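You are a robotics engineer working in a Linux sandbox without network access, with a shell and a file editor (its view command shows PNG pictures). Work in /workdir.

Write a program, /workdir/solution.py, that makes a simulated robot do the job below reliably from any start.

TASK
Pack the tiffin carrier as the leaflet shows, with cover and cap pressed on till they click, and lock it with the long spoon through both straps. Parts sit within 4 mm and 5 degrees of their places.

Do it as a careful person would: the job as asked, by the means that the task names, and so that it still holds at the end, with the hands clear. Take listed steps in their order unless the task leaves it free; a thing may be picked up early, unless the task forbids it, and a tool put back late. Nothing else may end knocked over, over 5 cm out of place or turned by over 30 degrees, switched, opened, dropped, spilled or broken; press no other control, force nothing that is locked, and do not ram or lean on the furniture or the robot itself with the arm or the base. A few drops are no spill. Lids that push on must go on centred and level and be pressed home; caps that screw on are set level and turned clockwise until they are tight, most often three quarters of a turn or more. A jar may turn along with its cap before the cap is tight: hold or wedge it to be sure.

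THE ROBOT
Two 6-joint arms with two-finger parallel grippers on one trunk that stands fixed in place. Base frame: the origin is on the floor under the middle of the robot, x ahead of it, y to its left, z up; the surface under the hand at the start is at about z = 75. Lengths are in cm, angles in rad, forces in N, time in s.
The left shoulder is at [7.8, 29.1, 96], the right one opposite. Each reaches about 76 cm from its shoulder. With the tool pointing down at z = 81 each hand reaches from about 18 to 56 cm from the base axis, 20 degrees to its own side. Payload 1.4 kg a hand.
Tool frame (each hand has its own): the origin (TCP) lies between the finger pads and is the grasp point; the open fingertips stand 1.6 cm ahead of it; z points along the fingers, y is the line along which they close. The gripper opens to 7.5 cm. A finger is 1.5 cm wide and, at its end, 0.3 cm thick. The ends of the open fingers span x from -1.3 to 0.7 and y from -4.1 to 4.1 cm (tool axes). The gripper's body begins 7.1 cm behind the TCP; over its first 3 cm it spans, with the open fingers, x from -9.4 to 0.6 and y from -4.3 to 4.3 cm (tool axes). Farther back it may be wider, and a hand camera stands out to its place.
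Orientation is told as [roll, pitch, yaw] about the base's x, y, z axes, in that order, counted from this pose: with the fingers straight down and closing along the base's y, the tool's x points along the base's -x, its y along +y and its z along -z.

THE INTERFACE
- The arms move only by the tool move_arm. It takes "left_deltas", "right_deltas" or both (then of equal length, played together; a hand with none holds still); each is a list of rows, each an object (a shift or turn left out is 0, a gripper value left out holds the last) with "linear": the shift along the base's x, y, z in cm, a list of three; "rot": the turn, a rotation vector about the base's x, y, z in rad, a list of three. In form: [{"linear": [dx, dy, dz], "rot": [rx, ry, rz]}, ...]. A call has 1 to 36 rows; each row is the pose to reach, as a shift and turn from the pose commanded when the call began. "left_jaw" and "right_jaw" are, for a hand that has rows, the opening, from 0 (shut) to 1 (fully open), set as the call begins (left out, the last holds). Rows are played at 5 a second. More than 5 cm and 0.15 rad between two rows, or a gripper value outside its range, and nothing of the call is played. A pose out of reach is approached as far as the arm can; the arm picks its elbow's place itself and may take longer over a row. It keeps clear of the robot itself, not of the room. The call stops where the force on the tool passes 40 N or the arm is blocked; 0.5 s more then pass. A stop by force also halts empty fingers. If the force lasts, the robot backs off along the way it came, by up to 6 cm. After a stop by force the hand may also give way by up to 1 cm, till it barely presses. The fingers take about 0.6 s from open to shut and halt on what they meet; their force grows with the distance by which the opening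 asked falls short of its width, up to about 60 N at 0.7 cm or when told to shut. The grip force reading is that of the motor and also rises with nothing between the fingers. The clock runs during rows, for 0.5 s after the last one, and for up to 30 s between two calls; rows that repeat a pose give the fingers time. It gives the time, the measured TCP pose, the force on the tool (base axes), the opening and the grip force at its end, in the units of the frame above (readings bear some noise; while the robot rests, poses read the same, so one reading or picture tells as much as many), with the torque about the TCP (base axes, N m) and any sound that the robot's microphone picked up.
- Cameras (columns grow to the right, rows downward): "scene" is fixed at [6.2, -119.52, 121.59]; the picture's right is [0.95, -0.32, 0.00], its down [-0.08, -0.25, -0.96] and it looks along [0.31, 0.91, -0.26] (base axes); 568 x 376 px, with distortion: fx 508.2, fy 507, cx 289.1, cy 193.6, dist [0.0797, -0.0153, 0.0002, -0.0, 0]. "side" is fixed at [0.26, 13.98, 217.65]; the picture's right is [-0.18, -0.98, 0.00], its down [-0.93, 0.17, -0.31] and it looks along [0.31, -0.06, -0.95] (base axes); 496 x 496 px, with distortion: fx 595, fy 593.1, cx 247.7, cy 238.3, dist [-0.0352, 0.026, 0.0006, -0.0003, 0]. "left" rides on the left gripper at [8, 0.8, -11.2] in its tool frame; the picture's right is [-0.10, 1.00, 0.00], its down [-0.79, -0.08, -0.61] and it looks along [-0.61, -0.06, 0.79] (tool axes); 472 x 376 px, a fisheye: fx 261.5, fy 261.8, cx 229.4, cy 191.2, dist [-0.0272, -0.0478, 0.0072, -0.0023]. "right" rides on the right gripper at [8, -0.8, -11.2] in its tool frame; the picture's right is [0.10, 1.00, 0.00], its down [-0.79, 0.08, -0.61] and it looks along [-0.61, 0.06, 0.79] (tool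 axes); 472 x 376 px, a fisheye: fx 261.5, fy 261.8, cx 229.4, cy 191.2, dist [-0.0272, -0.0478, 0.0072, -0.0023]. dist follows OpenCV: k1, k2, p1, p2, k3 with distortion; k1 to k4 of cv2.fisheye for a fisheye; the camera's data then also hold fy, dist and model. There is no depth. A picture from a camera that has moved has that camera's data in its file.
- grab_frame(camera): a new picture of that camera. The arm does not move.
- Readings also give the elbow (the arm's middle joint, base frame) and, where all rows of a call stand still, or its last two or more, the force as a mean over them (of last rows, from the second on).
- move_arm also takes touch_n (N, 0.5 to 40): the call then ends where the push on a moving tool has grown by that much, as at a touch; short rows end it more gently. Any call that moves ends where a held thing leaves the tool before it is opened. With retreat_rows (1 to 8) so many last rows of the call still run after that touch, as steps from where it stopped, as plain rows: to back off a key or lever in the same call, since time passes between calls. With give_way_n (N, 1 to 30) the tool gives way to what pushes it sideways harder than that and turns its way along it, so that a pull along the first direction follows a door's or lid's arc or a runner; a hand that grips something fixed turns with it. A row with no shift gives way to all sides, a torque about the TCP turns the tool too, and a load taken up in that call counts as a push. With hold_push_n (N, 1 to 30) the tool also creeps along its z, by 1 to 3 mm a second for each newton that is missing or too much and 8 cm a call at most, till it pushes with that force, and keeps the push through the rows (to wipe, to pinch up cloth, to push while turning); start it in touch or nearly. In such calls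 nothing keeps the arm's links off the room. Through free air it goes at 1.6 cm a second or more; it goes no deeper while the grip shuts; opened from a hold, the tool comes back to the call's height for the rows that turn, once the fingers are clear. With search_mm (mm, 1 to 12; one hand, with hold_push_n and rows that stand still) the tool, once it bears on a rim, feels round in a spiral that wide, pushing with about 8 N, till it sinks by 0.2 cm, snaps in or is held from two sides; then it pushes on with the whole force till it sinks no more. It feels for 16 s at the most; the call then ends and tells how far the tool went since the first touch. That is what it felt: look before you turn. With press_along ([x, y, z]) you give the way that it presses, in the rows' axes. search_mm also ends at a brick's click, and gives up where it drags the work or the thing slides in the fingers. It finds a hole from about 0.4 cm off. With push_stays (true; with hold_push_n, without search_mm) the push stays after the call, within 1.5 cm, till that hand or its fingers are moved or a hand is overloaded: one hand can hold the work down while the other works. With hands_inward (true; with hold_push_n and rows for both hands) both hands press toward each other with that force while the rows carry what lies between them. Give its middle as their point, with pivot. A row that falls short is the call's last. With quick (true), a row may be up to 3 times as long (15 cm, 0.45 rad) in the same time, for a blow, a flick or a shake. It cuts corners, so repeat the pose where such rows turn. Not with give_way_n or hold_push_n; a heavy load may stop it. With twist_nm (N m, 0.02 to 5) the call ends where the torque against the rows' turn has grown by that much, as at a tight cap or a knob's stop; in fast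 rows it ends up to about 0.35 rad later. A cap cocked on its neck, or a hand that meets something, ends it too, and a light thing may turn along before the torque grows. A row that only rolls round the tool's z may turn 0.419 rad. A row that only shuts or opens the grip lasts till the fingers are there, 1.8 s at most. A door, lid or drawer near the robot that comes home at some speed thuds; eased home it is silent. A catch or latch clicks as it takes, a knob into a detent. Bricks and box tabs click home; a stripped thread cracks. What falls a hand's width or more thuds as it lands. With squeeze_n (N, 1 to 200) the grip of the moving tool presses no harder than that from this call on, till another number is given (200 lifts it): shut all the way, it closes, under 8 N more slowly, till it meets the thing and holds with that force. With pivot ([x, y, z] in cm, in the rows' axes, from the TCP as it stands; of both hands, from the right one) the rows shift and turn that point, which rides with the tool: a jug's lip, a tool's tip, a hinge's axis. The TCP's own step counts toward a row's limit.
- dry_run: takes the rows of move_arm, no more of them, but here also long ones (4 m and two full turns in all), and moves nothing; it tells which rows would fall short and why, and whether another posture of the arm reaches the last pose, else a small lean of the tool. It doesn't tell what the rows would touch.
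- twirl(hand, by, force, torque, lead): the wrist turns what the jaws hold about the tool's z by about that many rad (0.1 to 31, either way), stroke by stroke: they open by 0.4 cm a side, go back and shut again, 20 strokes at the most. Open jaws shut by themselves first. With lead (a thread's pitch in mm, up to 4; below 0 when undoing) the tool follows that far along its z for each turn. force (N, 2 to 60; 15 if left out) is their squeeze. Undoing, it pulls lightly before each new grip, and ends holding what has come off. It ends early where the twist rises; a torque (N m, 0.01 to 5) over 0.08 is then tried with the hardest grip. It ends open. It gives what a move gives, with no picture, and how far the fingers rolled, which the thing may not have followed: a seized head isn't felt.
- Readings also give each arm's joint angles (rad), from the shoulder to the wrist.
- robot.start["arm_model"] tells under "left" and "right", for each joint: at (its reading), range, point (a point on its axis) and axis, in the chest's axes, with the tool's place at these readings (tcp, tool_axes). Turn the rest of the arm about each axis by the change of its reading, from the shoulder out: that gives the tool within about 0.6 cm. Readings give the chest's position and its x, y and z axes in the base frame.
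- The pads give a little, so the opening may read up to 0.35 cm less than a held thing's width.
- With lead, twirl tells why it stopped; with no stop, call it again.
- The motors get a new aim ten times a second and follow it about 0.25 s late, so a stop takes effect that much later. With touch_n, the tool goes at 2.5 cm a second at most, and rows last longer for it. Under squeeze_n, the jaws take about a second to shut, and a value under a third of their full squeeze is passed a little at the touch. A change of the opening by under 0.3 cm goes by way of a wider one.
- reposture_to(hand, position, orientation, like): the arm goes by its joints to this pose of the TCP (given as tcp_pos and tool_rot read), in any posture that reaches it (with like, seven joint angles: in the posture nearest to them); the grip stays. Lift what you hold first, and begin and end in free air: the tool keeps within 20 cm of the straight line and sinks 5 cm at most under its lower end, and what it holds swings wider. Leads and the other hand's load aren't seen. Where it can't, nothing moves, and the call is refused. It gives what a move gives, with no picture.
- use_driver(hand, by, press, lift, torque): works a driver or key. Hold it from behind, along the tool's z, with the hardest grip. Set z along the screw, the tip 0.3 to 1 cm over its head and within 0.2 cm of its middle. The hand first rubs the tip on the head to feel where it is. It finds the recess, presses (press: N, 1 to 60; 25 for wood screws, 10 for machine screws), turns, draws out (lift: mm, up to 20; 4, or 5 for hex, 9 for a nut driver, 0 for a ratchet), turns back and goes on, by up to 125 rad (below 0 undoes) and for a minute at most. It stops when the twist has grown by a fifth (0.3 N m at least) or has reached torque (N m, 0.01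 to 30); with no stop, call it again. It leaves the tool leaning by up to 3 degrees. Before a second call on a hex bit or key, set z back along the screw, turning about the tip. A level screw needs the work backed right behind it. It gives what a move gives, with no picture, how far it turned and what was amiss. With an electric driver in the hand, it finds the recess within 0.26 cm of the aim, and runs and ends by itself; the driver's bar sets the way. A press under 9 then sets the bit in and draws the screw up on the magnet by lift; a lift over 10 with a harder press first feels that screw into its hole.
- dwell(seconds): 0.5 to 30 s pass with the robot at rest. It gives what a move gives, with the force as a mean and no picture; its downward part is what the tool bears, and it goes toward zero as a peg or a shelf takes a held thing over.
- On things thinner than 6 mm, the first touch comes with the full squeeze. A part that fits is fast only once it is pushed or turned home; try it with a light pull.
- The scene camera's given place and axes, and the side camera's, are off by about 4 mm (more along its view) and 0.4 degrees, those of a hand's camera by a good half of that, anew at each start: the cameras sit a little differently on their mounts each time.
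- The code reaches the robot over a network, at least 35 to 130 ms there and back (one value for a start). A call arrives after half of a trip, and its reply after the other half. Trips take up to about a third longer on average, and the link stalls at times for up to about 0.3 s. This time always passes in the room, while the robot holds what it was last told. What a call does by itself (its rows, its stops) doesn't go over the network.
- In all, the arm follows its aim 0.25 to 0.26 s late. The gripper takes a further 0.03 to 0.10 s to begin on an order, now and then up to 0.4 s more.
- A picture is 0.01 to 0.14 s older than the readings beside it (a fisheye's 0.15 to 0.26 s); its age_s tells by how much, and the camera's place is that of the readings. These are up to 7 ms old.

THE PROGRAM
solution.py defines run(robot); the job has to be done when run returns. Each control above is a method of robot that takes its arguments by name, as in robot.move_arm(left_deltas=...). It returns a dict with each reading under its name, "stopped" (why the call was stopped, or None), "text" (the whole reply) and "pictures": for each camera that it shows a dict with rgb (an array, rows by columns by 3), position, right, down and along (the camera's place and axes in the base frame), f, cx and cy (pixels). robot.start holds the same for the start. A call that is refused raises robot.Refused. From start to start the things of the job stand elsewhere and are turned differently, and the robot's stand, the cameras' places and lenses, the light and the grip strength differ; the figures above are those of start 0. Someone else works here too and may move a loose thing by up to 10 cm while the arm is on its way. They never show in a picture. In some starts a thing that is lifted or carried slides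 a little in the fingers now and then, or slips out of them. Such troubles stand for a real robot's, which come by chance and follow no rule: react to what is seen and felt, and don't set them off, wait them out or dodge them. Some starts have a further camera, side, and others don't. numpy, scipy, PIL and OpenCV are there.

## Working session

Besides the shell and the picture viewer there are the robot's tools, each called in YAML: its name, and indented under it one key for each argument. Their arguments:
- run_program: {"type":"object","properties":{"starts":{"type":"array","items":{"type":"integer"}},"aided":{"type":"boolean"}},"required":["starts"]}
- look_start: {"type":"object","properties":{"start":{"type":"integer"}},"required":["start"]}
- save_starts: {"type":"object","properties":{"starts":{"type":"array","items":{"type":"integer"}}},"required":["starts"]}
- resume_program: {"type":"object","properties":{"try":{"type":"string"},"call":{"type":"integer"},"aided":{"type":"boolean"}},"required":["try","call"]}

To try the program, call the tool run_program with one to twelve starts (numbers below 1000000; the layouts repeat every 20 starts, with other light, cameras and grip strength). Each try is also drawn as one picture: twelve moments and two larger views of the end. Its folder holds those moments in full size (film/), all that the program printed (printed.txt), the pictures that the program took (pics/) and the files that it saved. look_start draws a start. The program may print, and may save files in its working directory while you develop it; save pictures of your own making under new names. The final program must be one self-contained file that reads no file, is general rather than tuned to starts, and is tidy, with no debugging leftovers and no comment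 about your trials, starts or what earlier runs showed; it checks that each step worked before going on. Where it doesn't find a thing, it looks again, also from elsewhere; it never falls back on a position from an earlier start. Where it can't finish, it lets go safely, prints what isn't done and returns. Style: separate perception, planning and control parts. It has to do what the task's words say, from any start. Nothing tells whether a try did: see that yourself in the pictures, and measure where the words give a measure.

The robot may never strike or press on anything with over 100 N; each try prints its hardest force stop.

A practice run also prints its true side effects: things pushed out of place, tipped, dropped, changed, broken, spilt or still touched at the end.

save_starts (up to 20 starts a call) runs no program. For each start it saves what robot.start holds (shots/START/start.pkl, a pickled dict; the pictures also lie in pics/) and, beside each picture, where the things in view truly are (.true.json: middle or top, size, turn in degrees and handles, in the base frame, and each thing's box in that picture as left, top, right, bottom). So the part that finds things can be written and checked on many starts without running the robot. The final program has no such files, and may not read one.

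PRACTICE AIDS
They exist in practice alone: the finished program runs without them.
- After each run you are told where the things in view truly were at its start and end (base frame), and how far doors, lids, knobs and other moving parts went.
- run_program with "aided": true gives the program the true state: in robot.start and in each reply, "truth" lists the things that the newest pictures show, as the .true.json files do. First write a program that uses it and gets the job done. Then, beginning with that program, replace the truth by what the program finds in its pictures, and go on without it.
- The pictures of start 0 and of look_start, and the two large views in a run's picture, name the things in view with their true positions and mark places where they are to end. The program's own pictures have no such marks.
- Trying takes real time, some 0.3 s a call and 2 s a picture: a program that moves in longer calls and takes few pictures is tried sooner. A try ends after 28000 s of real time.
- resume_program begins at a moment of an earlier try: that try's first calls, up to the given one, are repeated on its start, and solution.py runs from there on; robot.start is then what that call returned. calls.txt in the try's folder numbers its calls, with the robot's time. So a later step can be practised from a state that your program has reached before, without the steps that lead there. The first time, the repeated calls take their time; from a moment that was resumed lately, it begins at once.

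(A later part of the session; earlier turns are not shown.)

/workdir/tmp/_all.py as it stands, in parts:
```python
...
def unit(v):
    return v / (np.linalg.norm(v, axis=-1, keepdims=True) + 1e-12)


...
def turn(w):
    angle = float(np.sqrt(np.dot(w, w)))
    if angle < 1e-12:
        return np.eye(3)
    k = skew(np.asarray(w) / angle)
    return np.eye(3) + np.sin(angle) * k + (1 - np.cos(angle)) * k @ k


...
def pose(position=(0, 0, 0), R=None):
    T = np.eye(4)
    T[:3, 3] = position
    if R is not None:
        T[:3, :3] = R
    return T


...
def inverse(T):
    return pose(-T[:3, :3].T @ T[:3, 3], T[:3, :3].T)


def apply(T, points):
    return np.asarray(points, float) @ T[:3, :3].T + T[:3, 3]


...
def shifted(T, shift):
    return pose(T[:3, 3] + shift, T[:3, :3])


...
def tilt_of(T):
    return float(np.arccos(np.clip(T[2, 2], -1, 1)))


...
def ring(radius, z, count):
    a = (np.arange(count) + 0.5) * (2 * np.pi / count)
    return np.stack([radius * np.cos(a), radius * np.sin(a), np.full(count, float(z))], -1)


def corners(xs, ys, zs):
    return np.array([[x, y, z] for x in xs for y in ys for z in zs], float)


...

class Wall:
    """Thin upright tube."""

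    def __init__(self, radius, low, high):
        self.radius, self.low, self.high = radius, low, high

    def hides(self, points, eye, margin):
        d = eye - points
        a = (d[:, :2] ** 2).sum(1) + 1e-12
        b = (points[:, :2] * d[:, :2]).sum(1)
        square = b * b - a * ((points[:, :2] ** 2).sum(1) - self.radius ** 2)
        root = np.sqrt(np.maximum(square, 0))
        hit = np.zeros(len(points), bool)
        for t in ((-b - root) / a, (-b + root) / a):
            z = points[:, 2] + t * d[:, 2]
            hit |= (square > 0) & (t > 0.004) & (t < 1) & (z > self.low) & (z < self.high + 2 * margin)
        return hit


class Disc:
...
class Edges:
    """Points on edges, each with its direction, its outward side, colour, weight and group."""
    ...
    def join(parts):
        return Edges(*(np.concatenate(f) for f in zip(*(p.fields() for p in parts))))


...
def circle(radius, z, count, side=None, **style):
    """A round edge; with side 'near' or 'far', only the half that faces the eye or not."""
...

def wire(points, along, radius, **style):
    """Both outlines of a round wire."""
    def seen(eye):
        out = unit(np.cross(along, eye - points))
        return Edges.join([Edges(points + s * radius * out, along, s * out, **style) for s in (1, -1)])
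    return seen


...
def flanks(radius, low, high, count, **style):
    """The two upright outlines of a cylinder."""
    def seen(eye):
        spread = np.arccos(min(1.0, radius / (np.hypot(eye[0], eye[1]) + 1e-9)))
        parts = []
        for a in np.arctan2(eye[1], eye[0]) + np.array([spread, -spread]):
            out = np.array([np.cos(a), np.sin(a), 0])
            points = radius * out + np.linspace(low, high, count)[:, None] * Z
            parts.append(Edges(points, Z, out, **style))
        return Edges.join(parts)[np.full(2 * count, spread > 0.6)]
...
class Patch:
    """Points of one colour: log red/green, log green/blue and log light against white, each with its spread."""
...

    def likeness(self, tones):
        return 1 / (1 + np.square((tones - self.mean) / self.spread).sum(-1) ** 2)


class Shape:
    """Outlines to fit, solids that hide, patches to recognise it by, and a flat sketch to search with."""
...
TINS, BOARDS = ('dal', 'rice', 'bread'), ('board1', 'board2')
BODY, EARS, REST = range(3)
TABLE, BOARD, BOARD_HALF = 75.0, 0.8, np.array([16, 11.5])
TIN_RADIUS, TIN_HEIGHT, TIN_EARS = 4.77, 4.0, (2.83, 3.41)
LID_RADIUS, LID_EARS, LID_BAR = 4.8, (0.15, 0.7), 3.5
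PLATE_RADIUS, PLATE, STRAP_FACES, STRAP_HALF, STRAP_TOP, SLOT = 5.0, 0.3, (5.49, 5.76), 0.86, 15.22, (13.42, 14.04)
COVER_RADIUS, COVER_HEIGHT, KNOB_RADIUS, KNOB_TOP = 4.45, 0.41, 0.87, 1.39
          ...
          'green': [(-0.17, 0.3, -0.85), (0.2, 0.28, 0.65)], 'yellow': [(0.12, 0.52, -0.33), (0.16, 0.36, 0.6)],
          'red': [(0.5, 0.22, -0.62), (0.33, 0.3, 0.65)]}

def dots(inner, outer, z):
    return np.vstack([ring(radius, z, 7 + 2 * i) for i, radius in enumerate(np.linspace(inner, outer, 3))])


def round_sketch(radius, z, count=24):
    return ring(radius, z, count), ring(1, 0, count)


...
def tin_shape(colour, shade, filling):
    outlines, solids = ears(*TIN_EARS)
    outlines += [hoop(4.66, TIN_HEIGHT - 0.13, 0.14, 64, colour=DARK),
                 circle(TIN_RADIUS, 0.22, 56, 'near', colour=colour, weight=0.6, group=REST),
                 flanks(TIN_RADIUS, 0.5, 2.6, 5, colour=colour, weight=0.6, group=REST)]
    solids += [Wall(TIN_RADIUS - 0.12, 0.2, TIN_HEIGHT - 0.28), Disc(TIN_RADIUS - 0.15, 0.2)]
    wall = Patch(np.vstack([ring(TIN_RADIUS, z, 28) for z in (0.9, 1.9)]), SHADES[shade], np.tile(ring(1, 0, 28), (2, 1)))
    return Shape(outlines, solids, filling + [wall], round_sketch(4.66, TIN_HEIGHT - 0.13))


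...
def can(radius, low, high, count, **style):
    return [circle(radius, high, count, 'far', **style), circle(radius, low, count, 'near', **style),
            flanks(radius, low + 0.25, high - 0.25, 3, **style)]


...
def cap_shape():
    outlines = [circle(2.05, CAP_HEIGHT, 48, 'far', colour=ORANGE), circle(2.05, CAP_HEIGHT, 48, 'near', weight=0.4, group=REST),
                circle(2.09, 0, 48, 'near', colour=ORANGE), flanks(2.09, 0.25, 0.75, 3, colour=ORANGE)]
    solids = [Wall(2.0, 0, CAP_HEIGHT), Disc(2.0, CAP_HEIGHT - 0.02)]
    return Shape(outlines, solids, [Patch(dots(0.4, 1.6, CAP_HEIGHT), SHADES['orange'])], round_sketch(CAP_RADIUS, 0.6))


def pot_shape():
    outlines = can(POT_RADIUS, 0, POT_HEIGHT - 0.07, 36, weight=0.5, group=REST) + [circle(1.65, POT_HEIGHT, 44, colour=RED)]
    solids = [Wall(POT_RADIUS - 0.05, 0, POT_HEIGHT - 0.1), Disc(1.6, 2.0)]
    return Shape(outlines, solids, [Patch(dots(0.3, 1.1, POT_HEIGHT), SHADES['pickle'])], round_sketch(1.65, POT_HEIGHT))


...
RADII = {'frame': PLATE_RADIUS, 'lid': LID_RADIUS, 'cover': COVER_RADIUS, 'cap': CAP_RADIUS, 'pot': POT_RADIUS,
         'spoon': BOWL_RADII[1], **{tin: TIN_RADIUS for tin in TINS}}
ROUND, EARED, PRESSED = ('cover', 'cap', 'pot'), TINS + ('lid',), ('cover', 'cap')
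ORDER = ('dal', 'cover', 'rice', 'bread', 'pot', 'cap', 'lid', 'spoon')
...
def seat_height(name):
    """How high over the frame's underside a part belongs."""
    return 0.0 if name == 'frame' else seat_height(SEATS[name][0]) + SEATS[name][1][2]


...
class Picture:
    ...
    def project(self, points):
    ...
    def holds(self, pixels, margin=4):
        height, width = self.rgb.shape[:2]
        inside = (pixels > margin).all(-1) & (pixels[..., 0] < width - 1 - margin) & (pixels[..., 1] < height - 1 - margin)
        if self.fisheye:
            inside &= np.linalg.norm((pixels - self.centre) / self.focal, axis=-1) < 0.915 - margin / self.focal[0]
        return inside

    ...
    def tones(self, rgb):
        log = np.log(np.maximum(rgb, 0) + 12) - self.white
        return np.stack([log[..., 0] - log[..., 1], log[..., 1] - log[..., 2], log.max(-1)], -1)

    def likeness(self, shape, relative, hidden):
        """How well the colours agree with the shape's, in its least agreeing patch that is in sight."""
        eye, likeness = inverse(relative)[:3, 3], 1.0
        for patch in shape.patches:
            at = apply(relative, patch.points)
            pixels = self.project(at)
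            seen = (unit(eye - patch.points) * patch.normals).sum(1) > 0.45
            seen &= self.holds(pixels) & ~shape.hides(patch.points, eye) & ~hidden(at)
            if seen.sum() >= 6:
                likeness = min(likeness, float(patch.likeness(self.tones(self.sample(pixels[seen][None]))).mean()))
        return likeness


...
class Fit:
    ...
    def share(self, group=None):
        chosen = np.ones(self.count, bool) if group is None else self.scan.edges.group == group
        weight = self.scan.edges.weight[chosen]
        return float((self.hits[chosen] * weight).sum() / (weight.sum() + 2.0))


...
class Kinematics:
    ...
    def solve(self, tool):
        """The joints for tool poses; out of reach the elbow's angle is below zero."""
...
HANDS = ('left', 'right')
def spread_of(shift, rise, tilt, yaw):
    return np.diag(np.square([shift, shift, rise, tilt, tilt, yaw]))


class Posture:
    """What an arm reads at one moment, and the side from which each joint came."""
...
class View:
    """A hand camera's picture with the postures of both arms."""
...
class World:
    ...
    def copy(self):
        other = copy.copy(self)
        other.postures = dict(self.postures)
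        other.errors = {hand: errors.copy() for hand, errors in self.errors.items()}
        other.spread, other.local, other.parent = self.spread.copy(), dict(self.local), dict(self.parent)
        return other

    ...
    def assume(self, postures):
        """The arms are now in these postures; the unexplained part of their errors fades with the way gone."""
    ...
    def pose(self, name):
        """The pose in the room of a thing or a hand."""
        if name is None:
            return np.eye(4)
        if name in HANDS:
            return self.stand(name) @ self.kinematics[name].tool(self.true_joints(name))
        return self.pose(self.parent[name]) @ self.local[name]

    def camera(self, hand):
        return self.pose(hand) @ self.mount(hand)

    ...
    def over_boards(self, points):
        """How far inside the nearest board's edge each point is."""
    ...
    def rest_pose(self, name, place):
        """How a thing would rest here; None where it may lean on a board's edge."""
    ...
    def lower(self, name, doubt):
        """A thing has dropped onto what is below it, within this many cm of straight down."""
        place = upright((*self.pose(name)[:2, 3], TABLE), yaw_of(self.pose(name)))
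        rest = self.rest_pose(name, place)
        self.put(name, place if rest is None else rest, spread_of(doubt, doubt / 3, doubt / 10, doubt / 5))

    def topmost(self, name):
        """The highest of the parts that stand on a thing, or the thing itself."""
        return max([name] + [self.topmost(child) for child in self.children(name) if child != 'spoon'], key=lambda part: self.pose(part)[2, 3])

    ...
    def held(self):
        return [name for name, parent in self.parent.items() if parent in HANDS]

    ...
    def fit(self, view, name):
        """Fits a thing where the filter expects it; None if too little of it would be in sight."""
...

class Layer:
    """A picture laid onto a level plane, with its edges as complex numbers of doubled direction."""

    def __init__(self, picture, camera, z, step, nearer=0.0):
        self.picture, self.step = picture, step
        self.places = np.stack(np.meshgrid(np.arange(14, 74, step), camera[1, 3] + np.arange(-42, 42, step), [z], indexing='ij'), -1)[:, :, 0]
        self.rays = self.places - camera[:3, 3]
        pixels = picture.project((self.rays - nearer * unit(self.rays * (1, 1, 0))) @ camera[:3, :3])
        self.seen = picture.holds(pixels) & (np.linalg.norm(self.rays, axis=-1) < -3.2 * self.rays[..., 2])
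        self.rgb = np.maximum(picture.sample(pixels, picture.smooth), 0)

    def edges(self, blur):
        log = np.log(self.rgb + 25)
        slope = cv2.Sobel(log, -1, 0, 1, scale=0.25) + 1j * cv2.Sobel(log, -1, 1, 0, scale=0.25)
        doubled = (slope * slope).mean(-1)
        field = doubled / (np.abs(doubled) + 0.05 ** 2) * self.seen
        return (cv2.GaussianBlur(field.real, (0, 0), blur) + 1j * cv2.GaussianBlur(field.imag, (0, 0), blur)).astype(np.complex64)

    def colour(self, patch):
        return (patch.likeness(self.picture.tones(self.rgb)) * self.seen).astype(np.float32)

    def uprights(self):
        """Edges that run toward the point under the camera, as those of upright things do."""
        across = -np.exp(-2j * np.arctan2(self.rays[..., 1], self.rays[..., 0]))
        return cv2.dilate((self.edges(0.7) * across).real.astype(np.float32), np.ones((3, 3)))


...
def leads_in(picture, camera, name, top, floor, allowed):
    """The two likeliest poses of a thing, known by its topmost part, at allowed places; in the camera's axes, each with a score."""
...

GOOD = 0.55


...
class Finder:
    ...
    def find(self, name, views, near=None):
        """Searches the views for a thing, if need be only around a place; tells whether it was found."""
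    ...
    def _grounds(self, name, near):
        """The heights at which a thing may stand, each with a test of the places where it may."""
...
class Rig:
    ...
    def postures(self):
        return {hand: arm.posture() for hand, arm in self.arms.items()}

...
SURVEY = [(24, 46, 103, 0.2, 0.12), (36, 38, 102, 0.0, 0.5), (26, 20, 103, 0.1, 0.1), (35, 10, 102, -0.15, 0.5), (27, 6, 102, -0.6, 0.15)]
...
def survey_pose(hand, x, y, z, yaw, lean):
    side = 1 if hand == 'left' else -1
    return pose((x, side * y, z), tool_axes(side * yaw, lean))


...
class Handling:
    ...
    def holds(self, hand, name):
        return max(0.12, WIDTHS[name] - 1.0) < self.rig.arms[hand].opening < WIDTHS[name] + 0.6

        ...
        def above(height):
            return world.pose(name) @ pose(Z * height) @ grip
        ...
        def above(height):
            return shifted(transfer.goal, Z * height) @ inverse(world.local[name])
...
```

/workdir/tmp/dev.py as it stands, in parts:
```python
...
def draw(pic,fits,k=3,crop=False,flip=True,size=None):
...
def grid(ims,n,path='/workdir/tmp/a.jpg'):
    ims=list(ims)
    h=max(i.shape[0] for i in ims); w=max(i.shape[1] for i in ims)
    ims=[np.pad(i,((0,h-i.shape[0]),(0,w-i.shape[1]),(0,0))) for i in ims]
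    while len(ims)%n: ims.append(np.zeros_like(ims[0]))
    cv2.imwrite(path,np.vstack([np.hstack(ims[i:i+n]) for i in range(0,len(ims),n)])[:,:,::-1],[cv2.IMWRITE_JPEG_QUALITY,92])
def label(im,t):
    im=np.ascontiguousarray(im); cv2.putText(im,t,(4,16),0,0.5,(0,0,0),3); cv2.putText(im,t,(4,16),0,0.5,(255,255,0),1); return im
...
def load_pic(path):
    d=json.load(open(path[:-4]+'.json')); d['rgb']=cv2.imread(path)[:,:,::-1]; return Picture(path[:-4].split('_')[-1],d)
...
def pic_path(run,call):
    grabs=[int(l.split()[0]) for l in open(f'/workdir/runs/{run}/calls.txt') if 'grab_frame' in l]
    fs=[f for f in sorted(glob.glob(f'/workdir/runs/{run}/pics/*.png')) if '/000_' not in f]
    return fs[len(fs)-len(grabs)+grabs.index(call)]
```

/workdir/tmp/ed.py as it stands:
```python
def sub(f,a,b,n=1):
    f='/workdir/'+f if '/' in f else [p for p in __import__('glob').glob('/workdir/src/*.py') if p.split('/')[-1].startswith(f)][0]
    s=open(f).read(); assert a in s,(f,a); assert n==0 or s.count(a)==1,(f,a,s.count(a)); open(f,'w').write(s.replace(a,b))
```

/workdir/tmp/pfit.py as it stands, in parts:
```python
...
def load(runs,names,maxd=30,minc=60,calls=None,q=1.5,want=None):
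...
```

View /workdir/tmp/a.jpg

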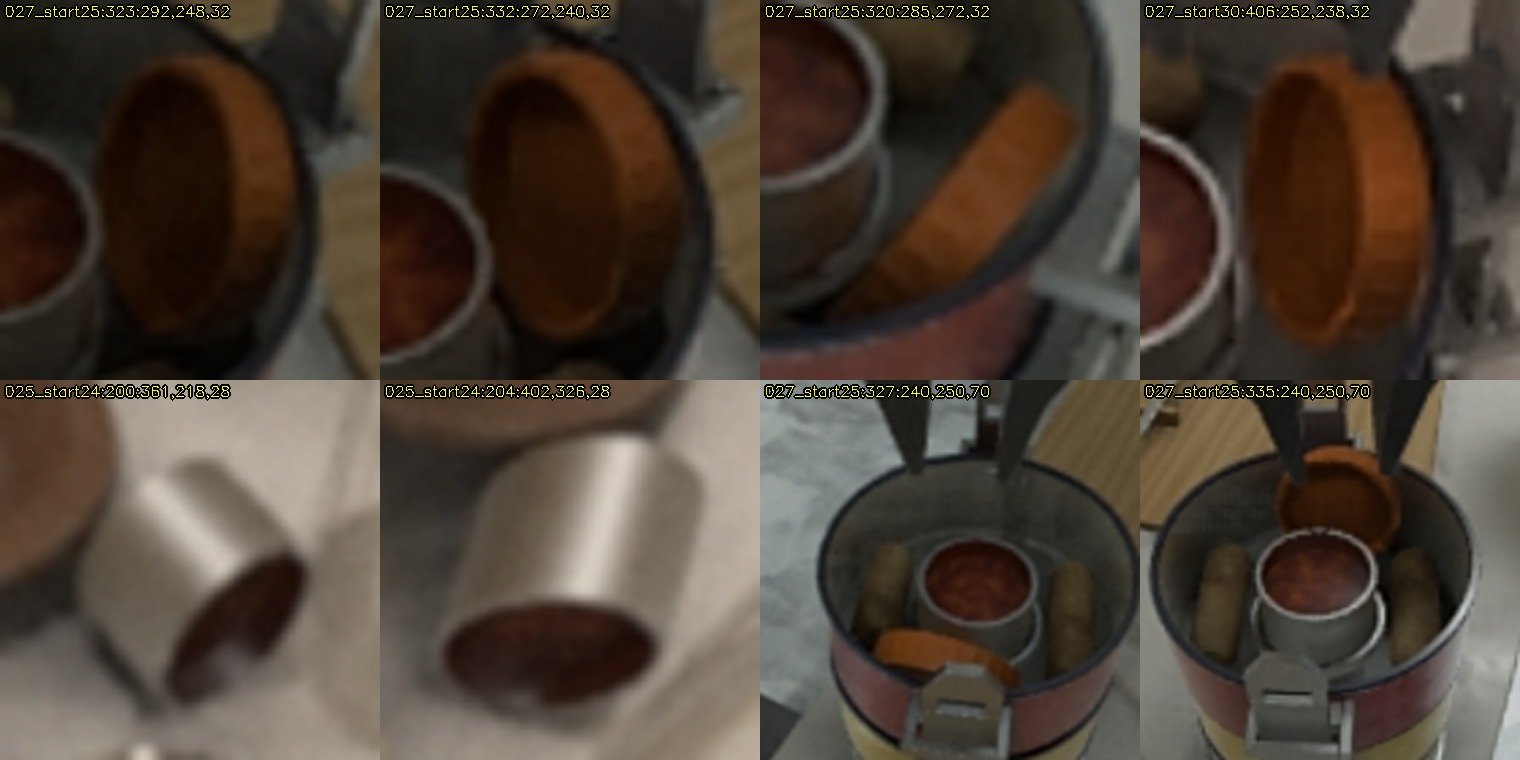

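```bash
cd /workdir/tmp; cp -r ../src ../tmp/src_027; cat > e.py <<'E'
from ed import sub
# shapes from any side
sub('b_','''def wire(points''','''def end(radius, z, up, count, crease=0.0, **style):
    """A cylinder's end that faces up (1) or down (-1): its half of the outline and, with some weight, the crease before it."""
    far, near = (circle(radius, z, count, side, **style) for side in ('far', 'near'))
    creases = [circle(radius, z, count, 'near', weight=crease, group=REST)] * (crease > 0)
    return lambda eye: near(eye) if up * (eye[2] - z) < 0 else Edges.join([part(eye) for part in [far] + creases])


def from_above(outline):
    return lambda eye: outline(eye)[np.full(len(outline(eye)), unit(eye)[2] > 0.35)]


def wire(points''')
sub('c_','''BODY, EARS, REST = range(3)
''','')
sub('b_','class Wall:','''BODY, EARS, REST = range(3)


class Wall:''')
sub('c_','''    return [circle(radius, high, count, 'far', **style), circle(radius, low, count, 'near', **style),
            flanks(radius, low + 0.25, high - 0.25, 3, **style)]
''','''    return [end(radius, high, 1, count, **style), end(radius, low, -1, count, **style), flanks(radius, low + 0.25, high - 0.25, 3, **style)]


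def wall_patch(radius, heights, shade):
    return Patch(np.vstack([ring(radius, z, 28) for z in heights]), SHADES[shade], np.tile(ring(1, 0, 28), (len(heights), 1)))
''')
sub('c_','''    wall = Patch(np.vstack([ring(TIN_RADIUS, z, 28) for z in (0.9, 1.9)]), SHADES[shade], np.tile(ring(1, 0, 28), (2, 1)))
    return Shape(outlines, solids, filling + [wall], round_sketch''','''    return Shape(outlines, solids, filling + [wall_patch(TIN_RADIUS, (0.9, 1.9), shade)], round_sketch''')
sub('c_','''    outlines = [circle(2.05, CAP_HEIGHT, 48, 'far', colour=ORANGE), circle(2.05, CAP_HEIGHT, 48, 'near', weight=0.4, group=REST),
                circle(2.09, 0, 48, 'near', colour=ORANGE), flanks(2.09, 0.25, 0.75, 3, colour=ORANGE)]
    solids = [Wall(2.0, 0, CAP_HEIGHT), Disc(2.0, CAP_HEIGHT - 0.02)]
    return Shape(outlines, solids, [Patch(dots(0.4, 1.6, CAP_HEIGHT), SHADES['orange'])], round_sketch(CAP_RADIUS, 0.6))
''','''    outlines = [end(2.05, CAP_HEIGHT, 1, 48, 0.4, colour=ORANGE), end(2.09, 0, -1, 48, colour=ORANGE), flanks(2.09, 0.25, 0.75, 3, colour=ORANGE),
                circle(1.8, 0.01, 44, weight=0.7, group=EARS)]
    solids = [Wall(2.0, 0, CAP_HEIGHT), Disc(2.0, CAP_HEIGHT - 0.02)]
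    patches = [Patch(dots(0.4, 1.6, CAP_HEIGHT), SHADES['orange']), Patch(dots(0.4, 1.5, 0), SHADES['dim orange'], -Z),
               wall_patch(CAP_RADIUS, (0.5,), 'dim orange')]
    return Shape(outlines, solids, patches, round_sketch(CAP_RADIUS, 0.6))
''')
sub('c_','''[circle(1.65, POT_HEIGHT, 44, colour=RED)]
    solids = [Wall(POT_RADIUS - 0.05, 0, POT_HEIGHT - 0.1), Disc(1.6, 2.0)]
    return Shape(outlines, solids, [Patch(dots(0.3, 1.1, POT_HEIGHT), SHADES['pickle'])], round_sketch(1.65, POT_HEIGHT))
''','''[from_above(circle(1.65, POT_HEIGHT, 44, colour=RED))]
    solids = [Wall(POT_RADIUS - 0.05, 0, POT_HEIGHT - 0.1), Disc(1.6, 2.0), Disc(POT_RADIUS - 0.05, 0.02)]
    patches = [Patch(dots(0.3, 1.1, POT_HEIGHT), SHADES['pickle']), Patch(dots(0.3, 1.4, 0), SHADES['mirror'], -Z),
               wall_patch(POT_RADIUS, (0.7, 1.8), 'mirror')]
    return Shape(outlines, solids, patches, round_sketch(1.65, POT_HEIGHT))
''')
sub('c_',"""'red': [(0.5, 0.22, -0.62), (0.33, 0.3, 0.65)]}""","""'red': [(0.5, 0.22, -0.62), (0.33, 0.3, 0.65)], 'dim orange': [(0.52, 0.6, -0.4), (0.22, 0.38, 1.0)],
          'mirror': [(0.04, 0.08, -0.35), (0.2, 0.25, 1.1)]}""")
sub('c_',"""ROUND, EARED, PRESSED""","""HEIGHTS = {'cover': KNOB_TOP, 'cap': CAP_HEIGHT, 'pot': POT_HEIGHT}
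ROUND, EARED, PRESSED""")
# finder
sub('g_','''class Layer:
    """A picture laid onto a level plane, with its edges as complex numbers of doubled direction."""
''','''def edge_field(rgb, seen, blur):
    """A picture's edges as complex numbers of doubled direction."""
    log = np.log(rgb + 25)
    slope = cv2.Sobel(log, -1, 0, 1, scale=0.25) + 1j * cv2.Sobel(log, -1, 1, 0, scale=0.25)
    doubled = (slope * slope).mean(-1)
    field = doubled / (np.abs(doubled) + 0.05 ** 2) * seen
    return (cv2.GaussianBlur(field.real, (0, 0), blur) + 1j * cv2.GaussianBlur(field.imag, (0, 0), blur)).astype(np.complex64)


class Layer:
    """A picture laid onto a level plane."""
''')
sub('g_','''        log = np.log(self.rgb + 25)
        slope = cv2.Sobel(log, -1, 0, 1, scale=0.25) + 1j * cv2.Sobel(log, -1, 1, 0, scale=0.25)
        doubled = (slope * slope).mean(-1)
        field = doubled / (np.abs(doubled) + 0.05 ** 2) * self.seen
        return (cv2.GaussianBlur(field.real, (0, 0), blur) + 1j * cv2.GaussianBlur(field.imag, (0, 0), blur)).astype(np.complex64)

    def colour''','''        return edge_field(self.rgb, self.seen, blur)

    def colour''')
sub('g_','''GOOD = 0.55
''','''def tumbled_leads(picture, camera, name, middles, attitudes):
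    """The likeliest poses of a round part that has its middle at one of some places and one of some attitudes; as above."""
    shape, to_camera, leads = SHAPES[name], inverse(camera), []
    edges = edge_field(picture.rgb, 1, 1.2)
    colours = [patch.likeness(picture.tones(picture.smooth)) for patch in shape.patches]
    middles = apply(to_camera, middles)
    middles = middles[picture.holds(picture.project(middles), 12)]
    cells = np.unique(np.round(unit(middles) / 0.25), axis=0, return_inverse=True)[1].ravel()
    for group in (middles[cells == cell] for cell in np.unique(cells)):
        centre, pixels = group.mean(0), picture.project(group)
        sizes = np.linalg.norm(centre) / np.linalg.norm(group, axis=1)[:, None, None]

        def under(image, relative, points):
            at = pixels[:, None] + sizes * (picture.project(apply(relative, points)) - picture.project(centre))
            return image[tuple(np.clip(np.rint(at[..., 1 - i]).astype(int), 0, image.shape[i] - 1) for i in (0, 1))]
        for attitude in attitudes:
            relative = pose(centre, to_camera[:3, :3] @ attitude) @ pose(-Z * HEIGHTS[name] / 2)
            eye = inverse(relative)[:3, 3]
            outline = shape.edges(eye)[::2]
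            along = np.subtract(*(picture.project(apply(relative, outline.points + step * outline.along)) for step in (0.01, 0)))
            turned = -np.exp(-2j * np.arctan2(along[:, 0], along[:, 1])) * outline.weight
            score = np.maximum((under(edges, relative, outline.points) @ turned).real, 0) / (outline.weight.sum() + 8)
            facing = [patch.facing(eye) for patch in shape.patches]
            score *= np.min([under(colour, relative, patch.points[seen]).mean(1) for colour, patch, seen
                             in zip(colours, shape.patches, facing) if seen.any()], 0)
            leads.append((float(score.max()), shifted(relative, group[np.argmax(score)] - centre)))
    return sorted(leads, key=lambda lead: -lead[0])[:4]


GOOD = 0.55
''')
sub('c_','''    def likeness(self, tones):''','''    def facing(self, eye):
        return (unit(eye - self.points) * self.normals).sum(1) > 0.45

    def likeness(self, tones):''')
sub('d_','''            seen = (unit(eye - patch.points) * patch.normals).sum(1) > 0.45
            seen &= self.holds(pixels)''','''            seen = patch.facing(eye) & self.holds(pixels)''')
E
python3 e.py; sed -n 1,9p ../src/b_*; sed -n 66,92p ../src/b_*; head -5 ../src/c_*
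```

```text
# ======================================================================================
# Perception 1: the shapes of the parts, as solids that hide and as edges that show.
# ======================================================================================

ANY, DARK, ORANGE, GREEN, BLUE, RED, YELLOW, WOOD = range(8)


                    yield a, b, hull.equations[i, :3], hull.equations[j, :3]


class Edges:
    """Points on edges, each with its direction, its outward side, colour, weight and group."""

    def __init__(self, points, along, outward, colour=ANY, weight=1.0, group=0):
        n = len(points)
        self.points = points
        self.along = np.broadcast_to(along, (n, 3))
        self.outward = np.broadcast_to(outward, (n, 3))
        self.colour, self.weight, self.group = (np.broadcast_to(v, n) for v in (colour, weight, group))

    def fields(self):
        return self.points, self.along, self.outward, self.colour, self.weight, self.group

    def __getitem__(self, keep):
        return Edges(*(f[keep] for f in self.fields()))

    def __len__(self):
        return len(self.points)

    @staticmethod
    def join(parts):
        return Edges(*(np.concatenate(f) for f in zip(*(p.fields() for p in parts))))




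class Patch:
    """Points of one colour: log red/green, log green/blue and log light against white, each with its spread."""
```

```bash
cd /workdir/tmp; cat > e.py <<'E'
from ed import sub
sub('g_','''    return sorted(leads, key=lambda lead: -lead[0])[:4]
''','''    flip = pose(Z * HEIGHTS[name], turn(X * np.pi))
    return [(score, relative @ side) for score, relative in sorted(leads, key=lambda lead: -lead[0])[:2] for side in (np.eye(4), flip)]


def attitudes_at(*tilts):
    """Turns that tip the upright axis by these angles, toward all sides."""
    return [turn(tilt * side) for tilt in tilts for side in ring(1, 0, max(1, round(16 * np.sin(tilt))))]
''')
sub('g_','''    def find(self, name, views, near=None):
        """Searches the views for a thing, if need be only around a place; tells whether it was found."""
        world, leads = self.world.copy(), []
        top = world.topmost(name) if name in world.local else name
        for view, (floor, allowed) in itertools.product(views, self._grounds(name, near)):
            world.assume(view.postures)
            found = leads_in(view.picture, world.camera(view.hand), name, top, floor, allowed)
            leads += [(score, view, relative) for score, relative in found if score > 0.02]
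        leads.sort(key=lambda lead: -lead[0])
        best, most, explained = None, 0.15, []
        for score, view, relative in leads[:self.MOST_LEADS]:
''','''    def find(self, name, views, near=None, dropped=False):
        """Searches the views for a thing, if need be only around a place; tells whether it was found."""
        world, best, most, explained = self.world, None, 0.15, []
        top = world.topmost(name) if name in world.local else name
        leads = self._leads(views, leads_in, [(name, top, *ground) for ground in self._grounds(name, near)])
        if dropped and name in ROLLING:
            leads += self._leads(views, tumbled_leads, [(name, *lair) for lair in self._lairs(name, near)])
        for view, relative in leads:
''')
sub('g_','''    def in_carrier(self''','''    def _leads(self, views, search, cases):
        world, leads = self.world.copy(), []
        for view, case in itertools.product(views, cases):
            world.assume(view.postures)
            leads += [(score, view, relative) for score, relative in search(view.picture, world.camera(view.hand), *case) if score > 0.02]
        return [lead[1:] for lead in sorted(leads, key=lambda lead: -lead[0])[:self.MOST_LEADS]]

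    def in_carrier(self''')
sub('g_','reach = 8 if name == \'spoon\' else 3','reach = 8 if name == \'spoon\' else 4.5 if name in ROLLING else 3')
sub('g_','''    def _allowed(self''','''    def _lairs(self, name, near):
        """Where the middle of a part may be that lies on its side, on its head, or anyhow in the top tin; each with those attitudes."""
        world, frame = self.world, self.world.pose('frame')[:3, 3]
        places = corners(np.arange(18, 74, 0.4), np.arange(-64, 64, 0.4), (TABLE,))
        places = places[np.linalg.norm(places - frame, axis=1) > PLATE_RADIUS]
        if near is not None:
            places = places[np.linalg.norm(places[:, :2] - near[:2], axis=1) < 22]
        places[:, 2] += BOARD * (world.over_boards(places) > 0)
        lairs = [(places + Z * RADII[name], attitudes_at(np.pi / 2)), (places + Z * HEIGHTS[name] / 2, attitudes_at(np.pi))]
        inside = frame + corners(*[np.arange(-4, 4.1, 0.35)] * 2, seat_height('bread') + np.arange(1.0, 5.1, 0.6))
        if self.in_carrier(name, frame):
            lairs.append((inside[self.in_carrier(name, inside)], attitudes_at(*np.arange(1, 9) * np.pi / 8)))
        return lairs

    def _allowed(self''')
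sub('g_','''        return np.linalg.norm((trial.camera(view.hand) @ relative - trial.pose(name))[:2, 3]) < 3.5
''','''        apart = trial.camera(view.hand) @ relative - trial.pose(name)
        return np.linalg.norm(apart[:2, 3]) < 3.5 and np.linalg.norm(apart[:3, 2]) < 0.5
''')
sub('g_','min(1.0, fit.scan.weight.sum() / 40)','min(2 if name in ROLLING else 1, fit.scan.weight.sum() / 40)')
sub('g_','''        rest = world.rest_pose(name, place)
        if name in BOARDS:''','''        rest = world.rest_pose(name, place)
        if tilt_of(place) > 0.2:
            return spread_of(10, 10, 0.25, 0.001)
        if name in BOARDS:''')
sub('c_',"ROUND, EARED, PRESSED = ('cover', 'cap', 'pot'), TINS + ('lid',), ('cover', 'cap')","ROUND, ROLLING, EARED, PRESSED = ('cover', 'cap', 'pot'), ('cap', 'pot'), TINS + ('lid',), ('cover', 'cap')")
sub('c_',"HEIGHTS = {'cover': KNOB_TOP, 'cap'","HEIGHTS = {'cap'")
sub('a_',"    return np.array([[x, y, z] for x in xs for y in ys for z in zs], float)","    return np.stack(np.meshgrid(xs, ys, zs, indexing='ij'), -1).reshape(-1, 3).astype(float)")
sub('h_',"(1.7,) if name == 'bread' else ()).reshape(-1, 3)","(1.7,) if name == 'bread' else ())")
E
python3 e.py
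cat >> dev.py <<'E'
def later_views(run,ck,calls):
    """the job at a checkpoint and views of later grab calls"""
    import harness
    job,_=pickle.load(open(f'/workdir/runs/{run}/ck/%03d.pkl'%ck,'rb')); W=job.world; K,mounts=W.kinematics,W.mounts; views=[]
    for n in W.held(): W.lower(n,3.0)
    lines={int(l.split()[0]):l for l in open(f'/workdir/runs/{run}/calls.log') if l.split() and l.split()[0].isdigit() and l.split()[1]=='move'}
    last={h:W.postures[h].joints for h in HANDS}
    for c in calls:
        pic=load_pic(pic_path(run,c)); h=pic.camera; q=K[h].solve(pic.given@inverse(mounts[h]))
        po={k:Posture(K[k].solve(survey_pose(k,*SURVEY[0])),np.zeros(6),7.5) for k in HANDS}
        op=float(re.findall(r'\] ([\d.]+) ',lines[max(k for k in lines if k<c)])[-1])
        po[h]=Posture(q,np.sign(q-last[h]),op); last[h]=q; views.append(View(pic,po))
    return job,views
E
cat > s6.py <<'E'
from harness import *
ims=[]
for run,ck,calls,name in [('027_start25',310,(320,323),'cap'),('027_start25',310,(323,327,332),'cap'),('027_start30',378,(388,391),'cap'),('027_start30',400,(406,409),'cap'),('025_start24',194,(200,202,204),'pot')][int(sys.argv[1]):int(sys.argv[2])]:
    job,views=later_views(run,ck,calls); W=job.world; F=Finder(W); t=time.time()
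    _t=F._test
    def test(trial,name,top,view,rel,vs):
        trial.assume(view.postures); p=trial.camera(view.hand)@rel
        e=_t(trial,name,top,view,rel,vs); q=trial.pose(name)
        if e>0 and os.environ.get('V'): print('   ',views.index(view),p[:3,3],p[:3,2],'->',q[:3,3],q[:3,2],'%.2f'%e)
        return e
    F._test=test
    ok=F.find(name,views,W.pose(name)[:3,3],True); P=W.pose(name)
    print(run,ok,apply(P,Z*HEIGHTS[name]/2),P[:3,2],'frame',W.pose('frame')[:3,3],'%.1fs'%(time.time()-t))
    for v in views[:3]:
        W.assume(v.postures); f=W.fit(v,name)
        if f: ims.append(label(draw(v.picture,[f],6,True,size=300),'%.2f %.2f'%(f.share(),f.likeness)))
grid(ims,5)
E
V=1 python3 s6.py 0 5
```

```text
    0 [38.21 -5.67 85.22] [ 0.19 -0.9  -0.38] -> [37.43 -6.09 85.97] [ 0.15 -0.95 -0.28] 1.03
    0 [38.66 -5.66 84.62] [ 0.   -0.92 -0.38] -> [37.4  -6.12 85.94] [ 0.15 -0.95 -0.28] 1.06
== find cap True [37.4  -6.12 85.94]
027_start25 True [37.47 -6.57 85.81] [ 0.15 -0.95 -0.28] frame [37.01 -3.17 75.04] 8.8s
    2 [37.86 -6.37 85.22] [ 0.19 -0.9  -0.38] -> [37.37 -6.13 86.01] [ 0.14 -0.95 -0.28] 1.24
    0 [38.56 -6.72 84.62] [ 0.19 -0.9  -0.38] -> [37.38 -6.18 86.02] [ 0.15 -0.95 -0.28] 1.30
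== find cap True [37.38 -6.18 86.02]
027_start25 True [37.45 -6.63 85.89] [ 0.15 -0.95 -0.28] frame [37.04 -3.15 75.04] 8.8s
    0 [ 41.9  -14.92  85.69] [-0. -0.  1.] -> [ 41.53 -14.91  86.07] [-0.14 -0.2   0.97] 0.47
    1 [ 41.9  -15.16  85.69] [-0. -0.  1.] -> [ 41.33 -14.75  86.42] [-0.11 -0.23  0.97] 0.40
    0 [ 41.   -15.52  87.69] [-0. -0.  1.] -> [ 41.06 -15.14  87.19] [ 0.11 -0.26  0.96] 0.25
    1 [ 41.   -14.26  87.69] [-0. -0.  1.] -> [ 41.27 -14.71  86.56] [-0.1  -0.24  0.97] 0.44
    0 [ 41.87 -15.07  85.75] [-0.38 -0.    0.92] -> [ 41.73 -14.96  85.89] [-0.26 -0.16  0.95] 0.49
    0 [ 41.5  -15.07  86.63] [ 0.38 -0.   -0.92] -> [ 40.92 -15.14  87.86] [ 0.43 -0.15 -0.89] 0.13
    0 [ 41.78 -14.91  85.75] [-0.19 -0.33  0.92] -> [ 41.48 -14.92  86.15] [-0.03 -0.34  0.94] 0.62
    1 [ 42.48 -15.26  84.55] [-0.19 -0.33  0.92] -> [ 41.68 -14.94  86.  ] [ 0.03 -0.4   0.91] 0.80
    1 [ 42.29 -15.58  85.43] [ 0.19  0.33 -0.92] -> [ 41.58 -15.2   86.87] [-0.01  0.32 -0.95] 0.25
    1 [ 42.29 -15.58  85.43] [ 0.19  0.33 -0.92] -> [ 41.58 -15.19  86.87] [-0.01  0.32 -0.95] 0.24
== find cap True [ 41.68 -14.94  86.  ]
027_start30 True [ 41.69 -15.13  86.43] [ 0.03 -0.4   0.91] frame [ 41.56 -13.18  74.99] 4.2s
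    0 [ 43.24 -13.59  86.96] [ 0.54 -0.75 -0.38] -> [ 43.58 -13.45  86.13] [ 0.65 -0.69 -0.32] 1.00
    0 [ 43.76 -14.3   86.6 ] [-0.54  0.75  0.38] -> [ 44.09 -14.15  85.88] [-0.63  0.7   0.33] 0.71
    1 [ 44.53 -13.19  84.2 ] [-0.69  0.62  0.38] -> [ 44.35 -13.98  85.61] [-0.63  0.7   0.34] 0.71
    1 [ 43.87 -12.6   84.56] [ 0.69 -0.62 -0.38] -> [ 43.76 -13.35  85.95] [ 0.64 -0.69 -0.33] 0.95
== find cap True [ 43.58 -13.45  86.13]
027_start30 True [ 43.89 -13.78  85.97] [ 0.65 -0.69 -0.32] frame [ 41.53 -13.44  74.98] 3.3s
    2 [59.86 16.31 76.8 ] [-0.83 -0.56  0.  ] -> [60.7  15.4  76.51] [-0.97 -0.25 -0.  ] 0.89
== find pot True [60.7  15.4  76.51]
025_start24 True [59.47 15.08 76.51] [-0.97 -0.25 -0.  ] frame [39.36 -5.24 75.17] 3.7s
```

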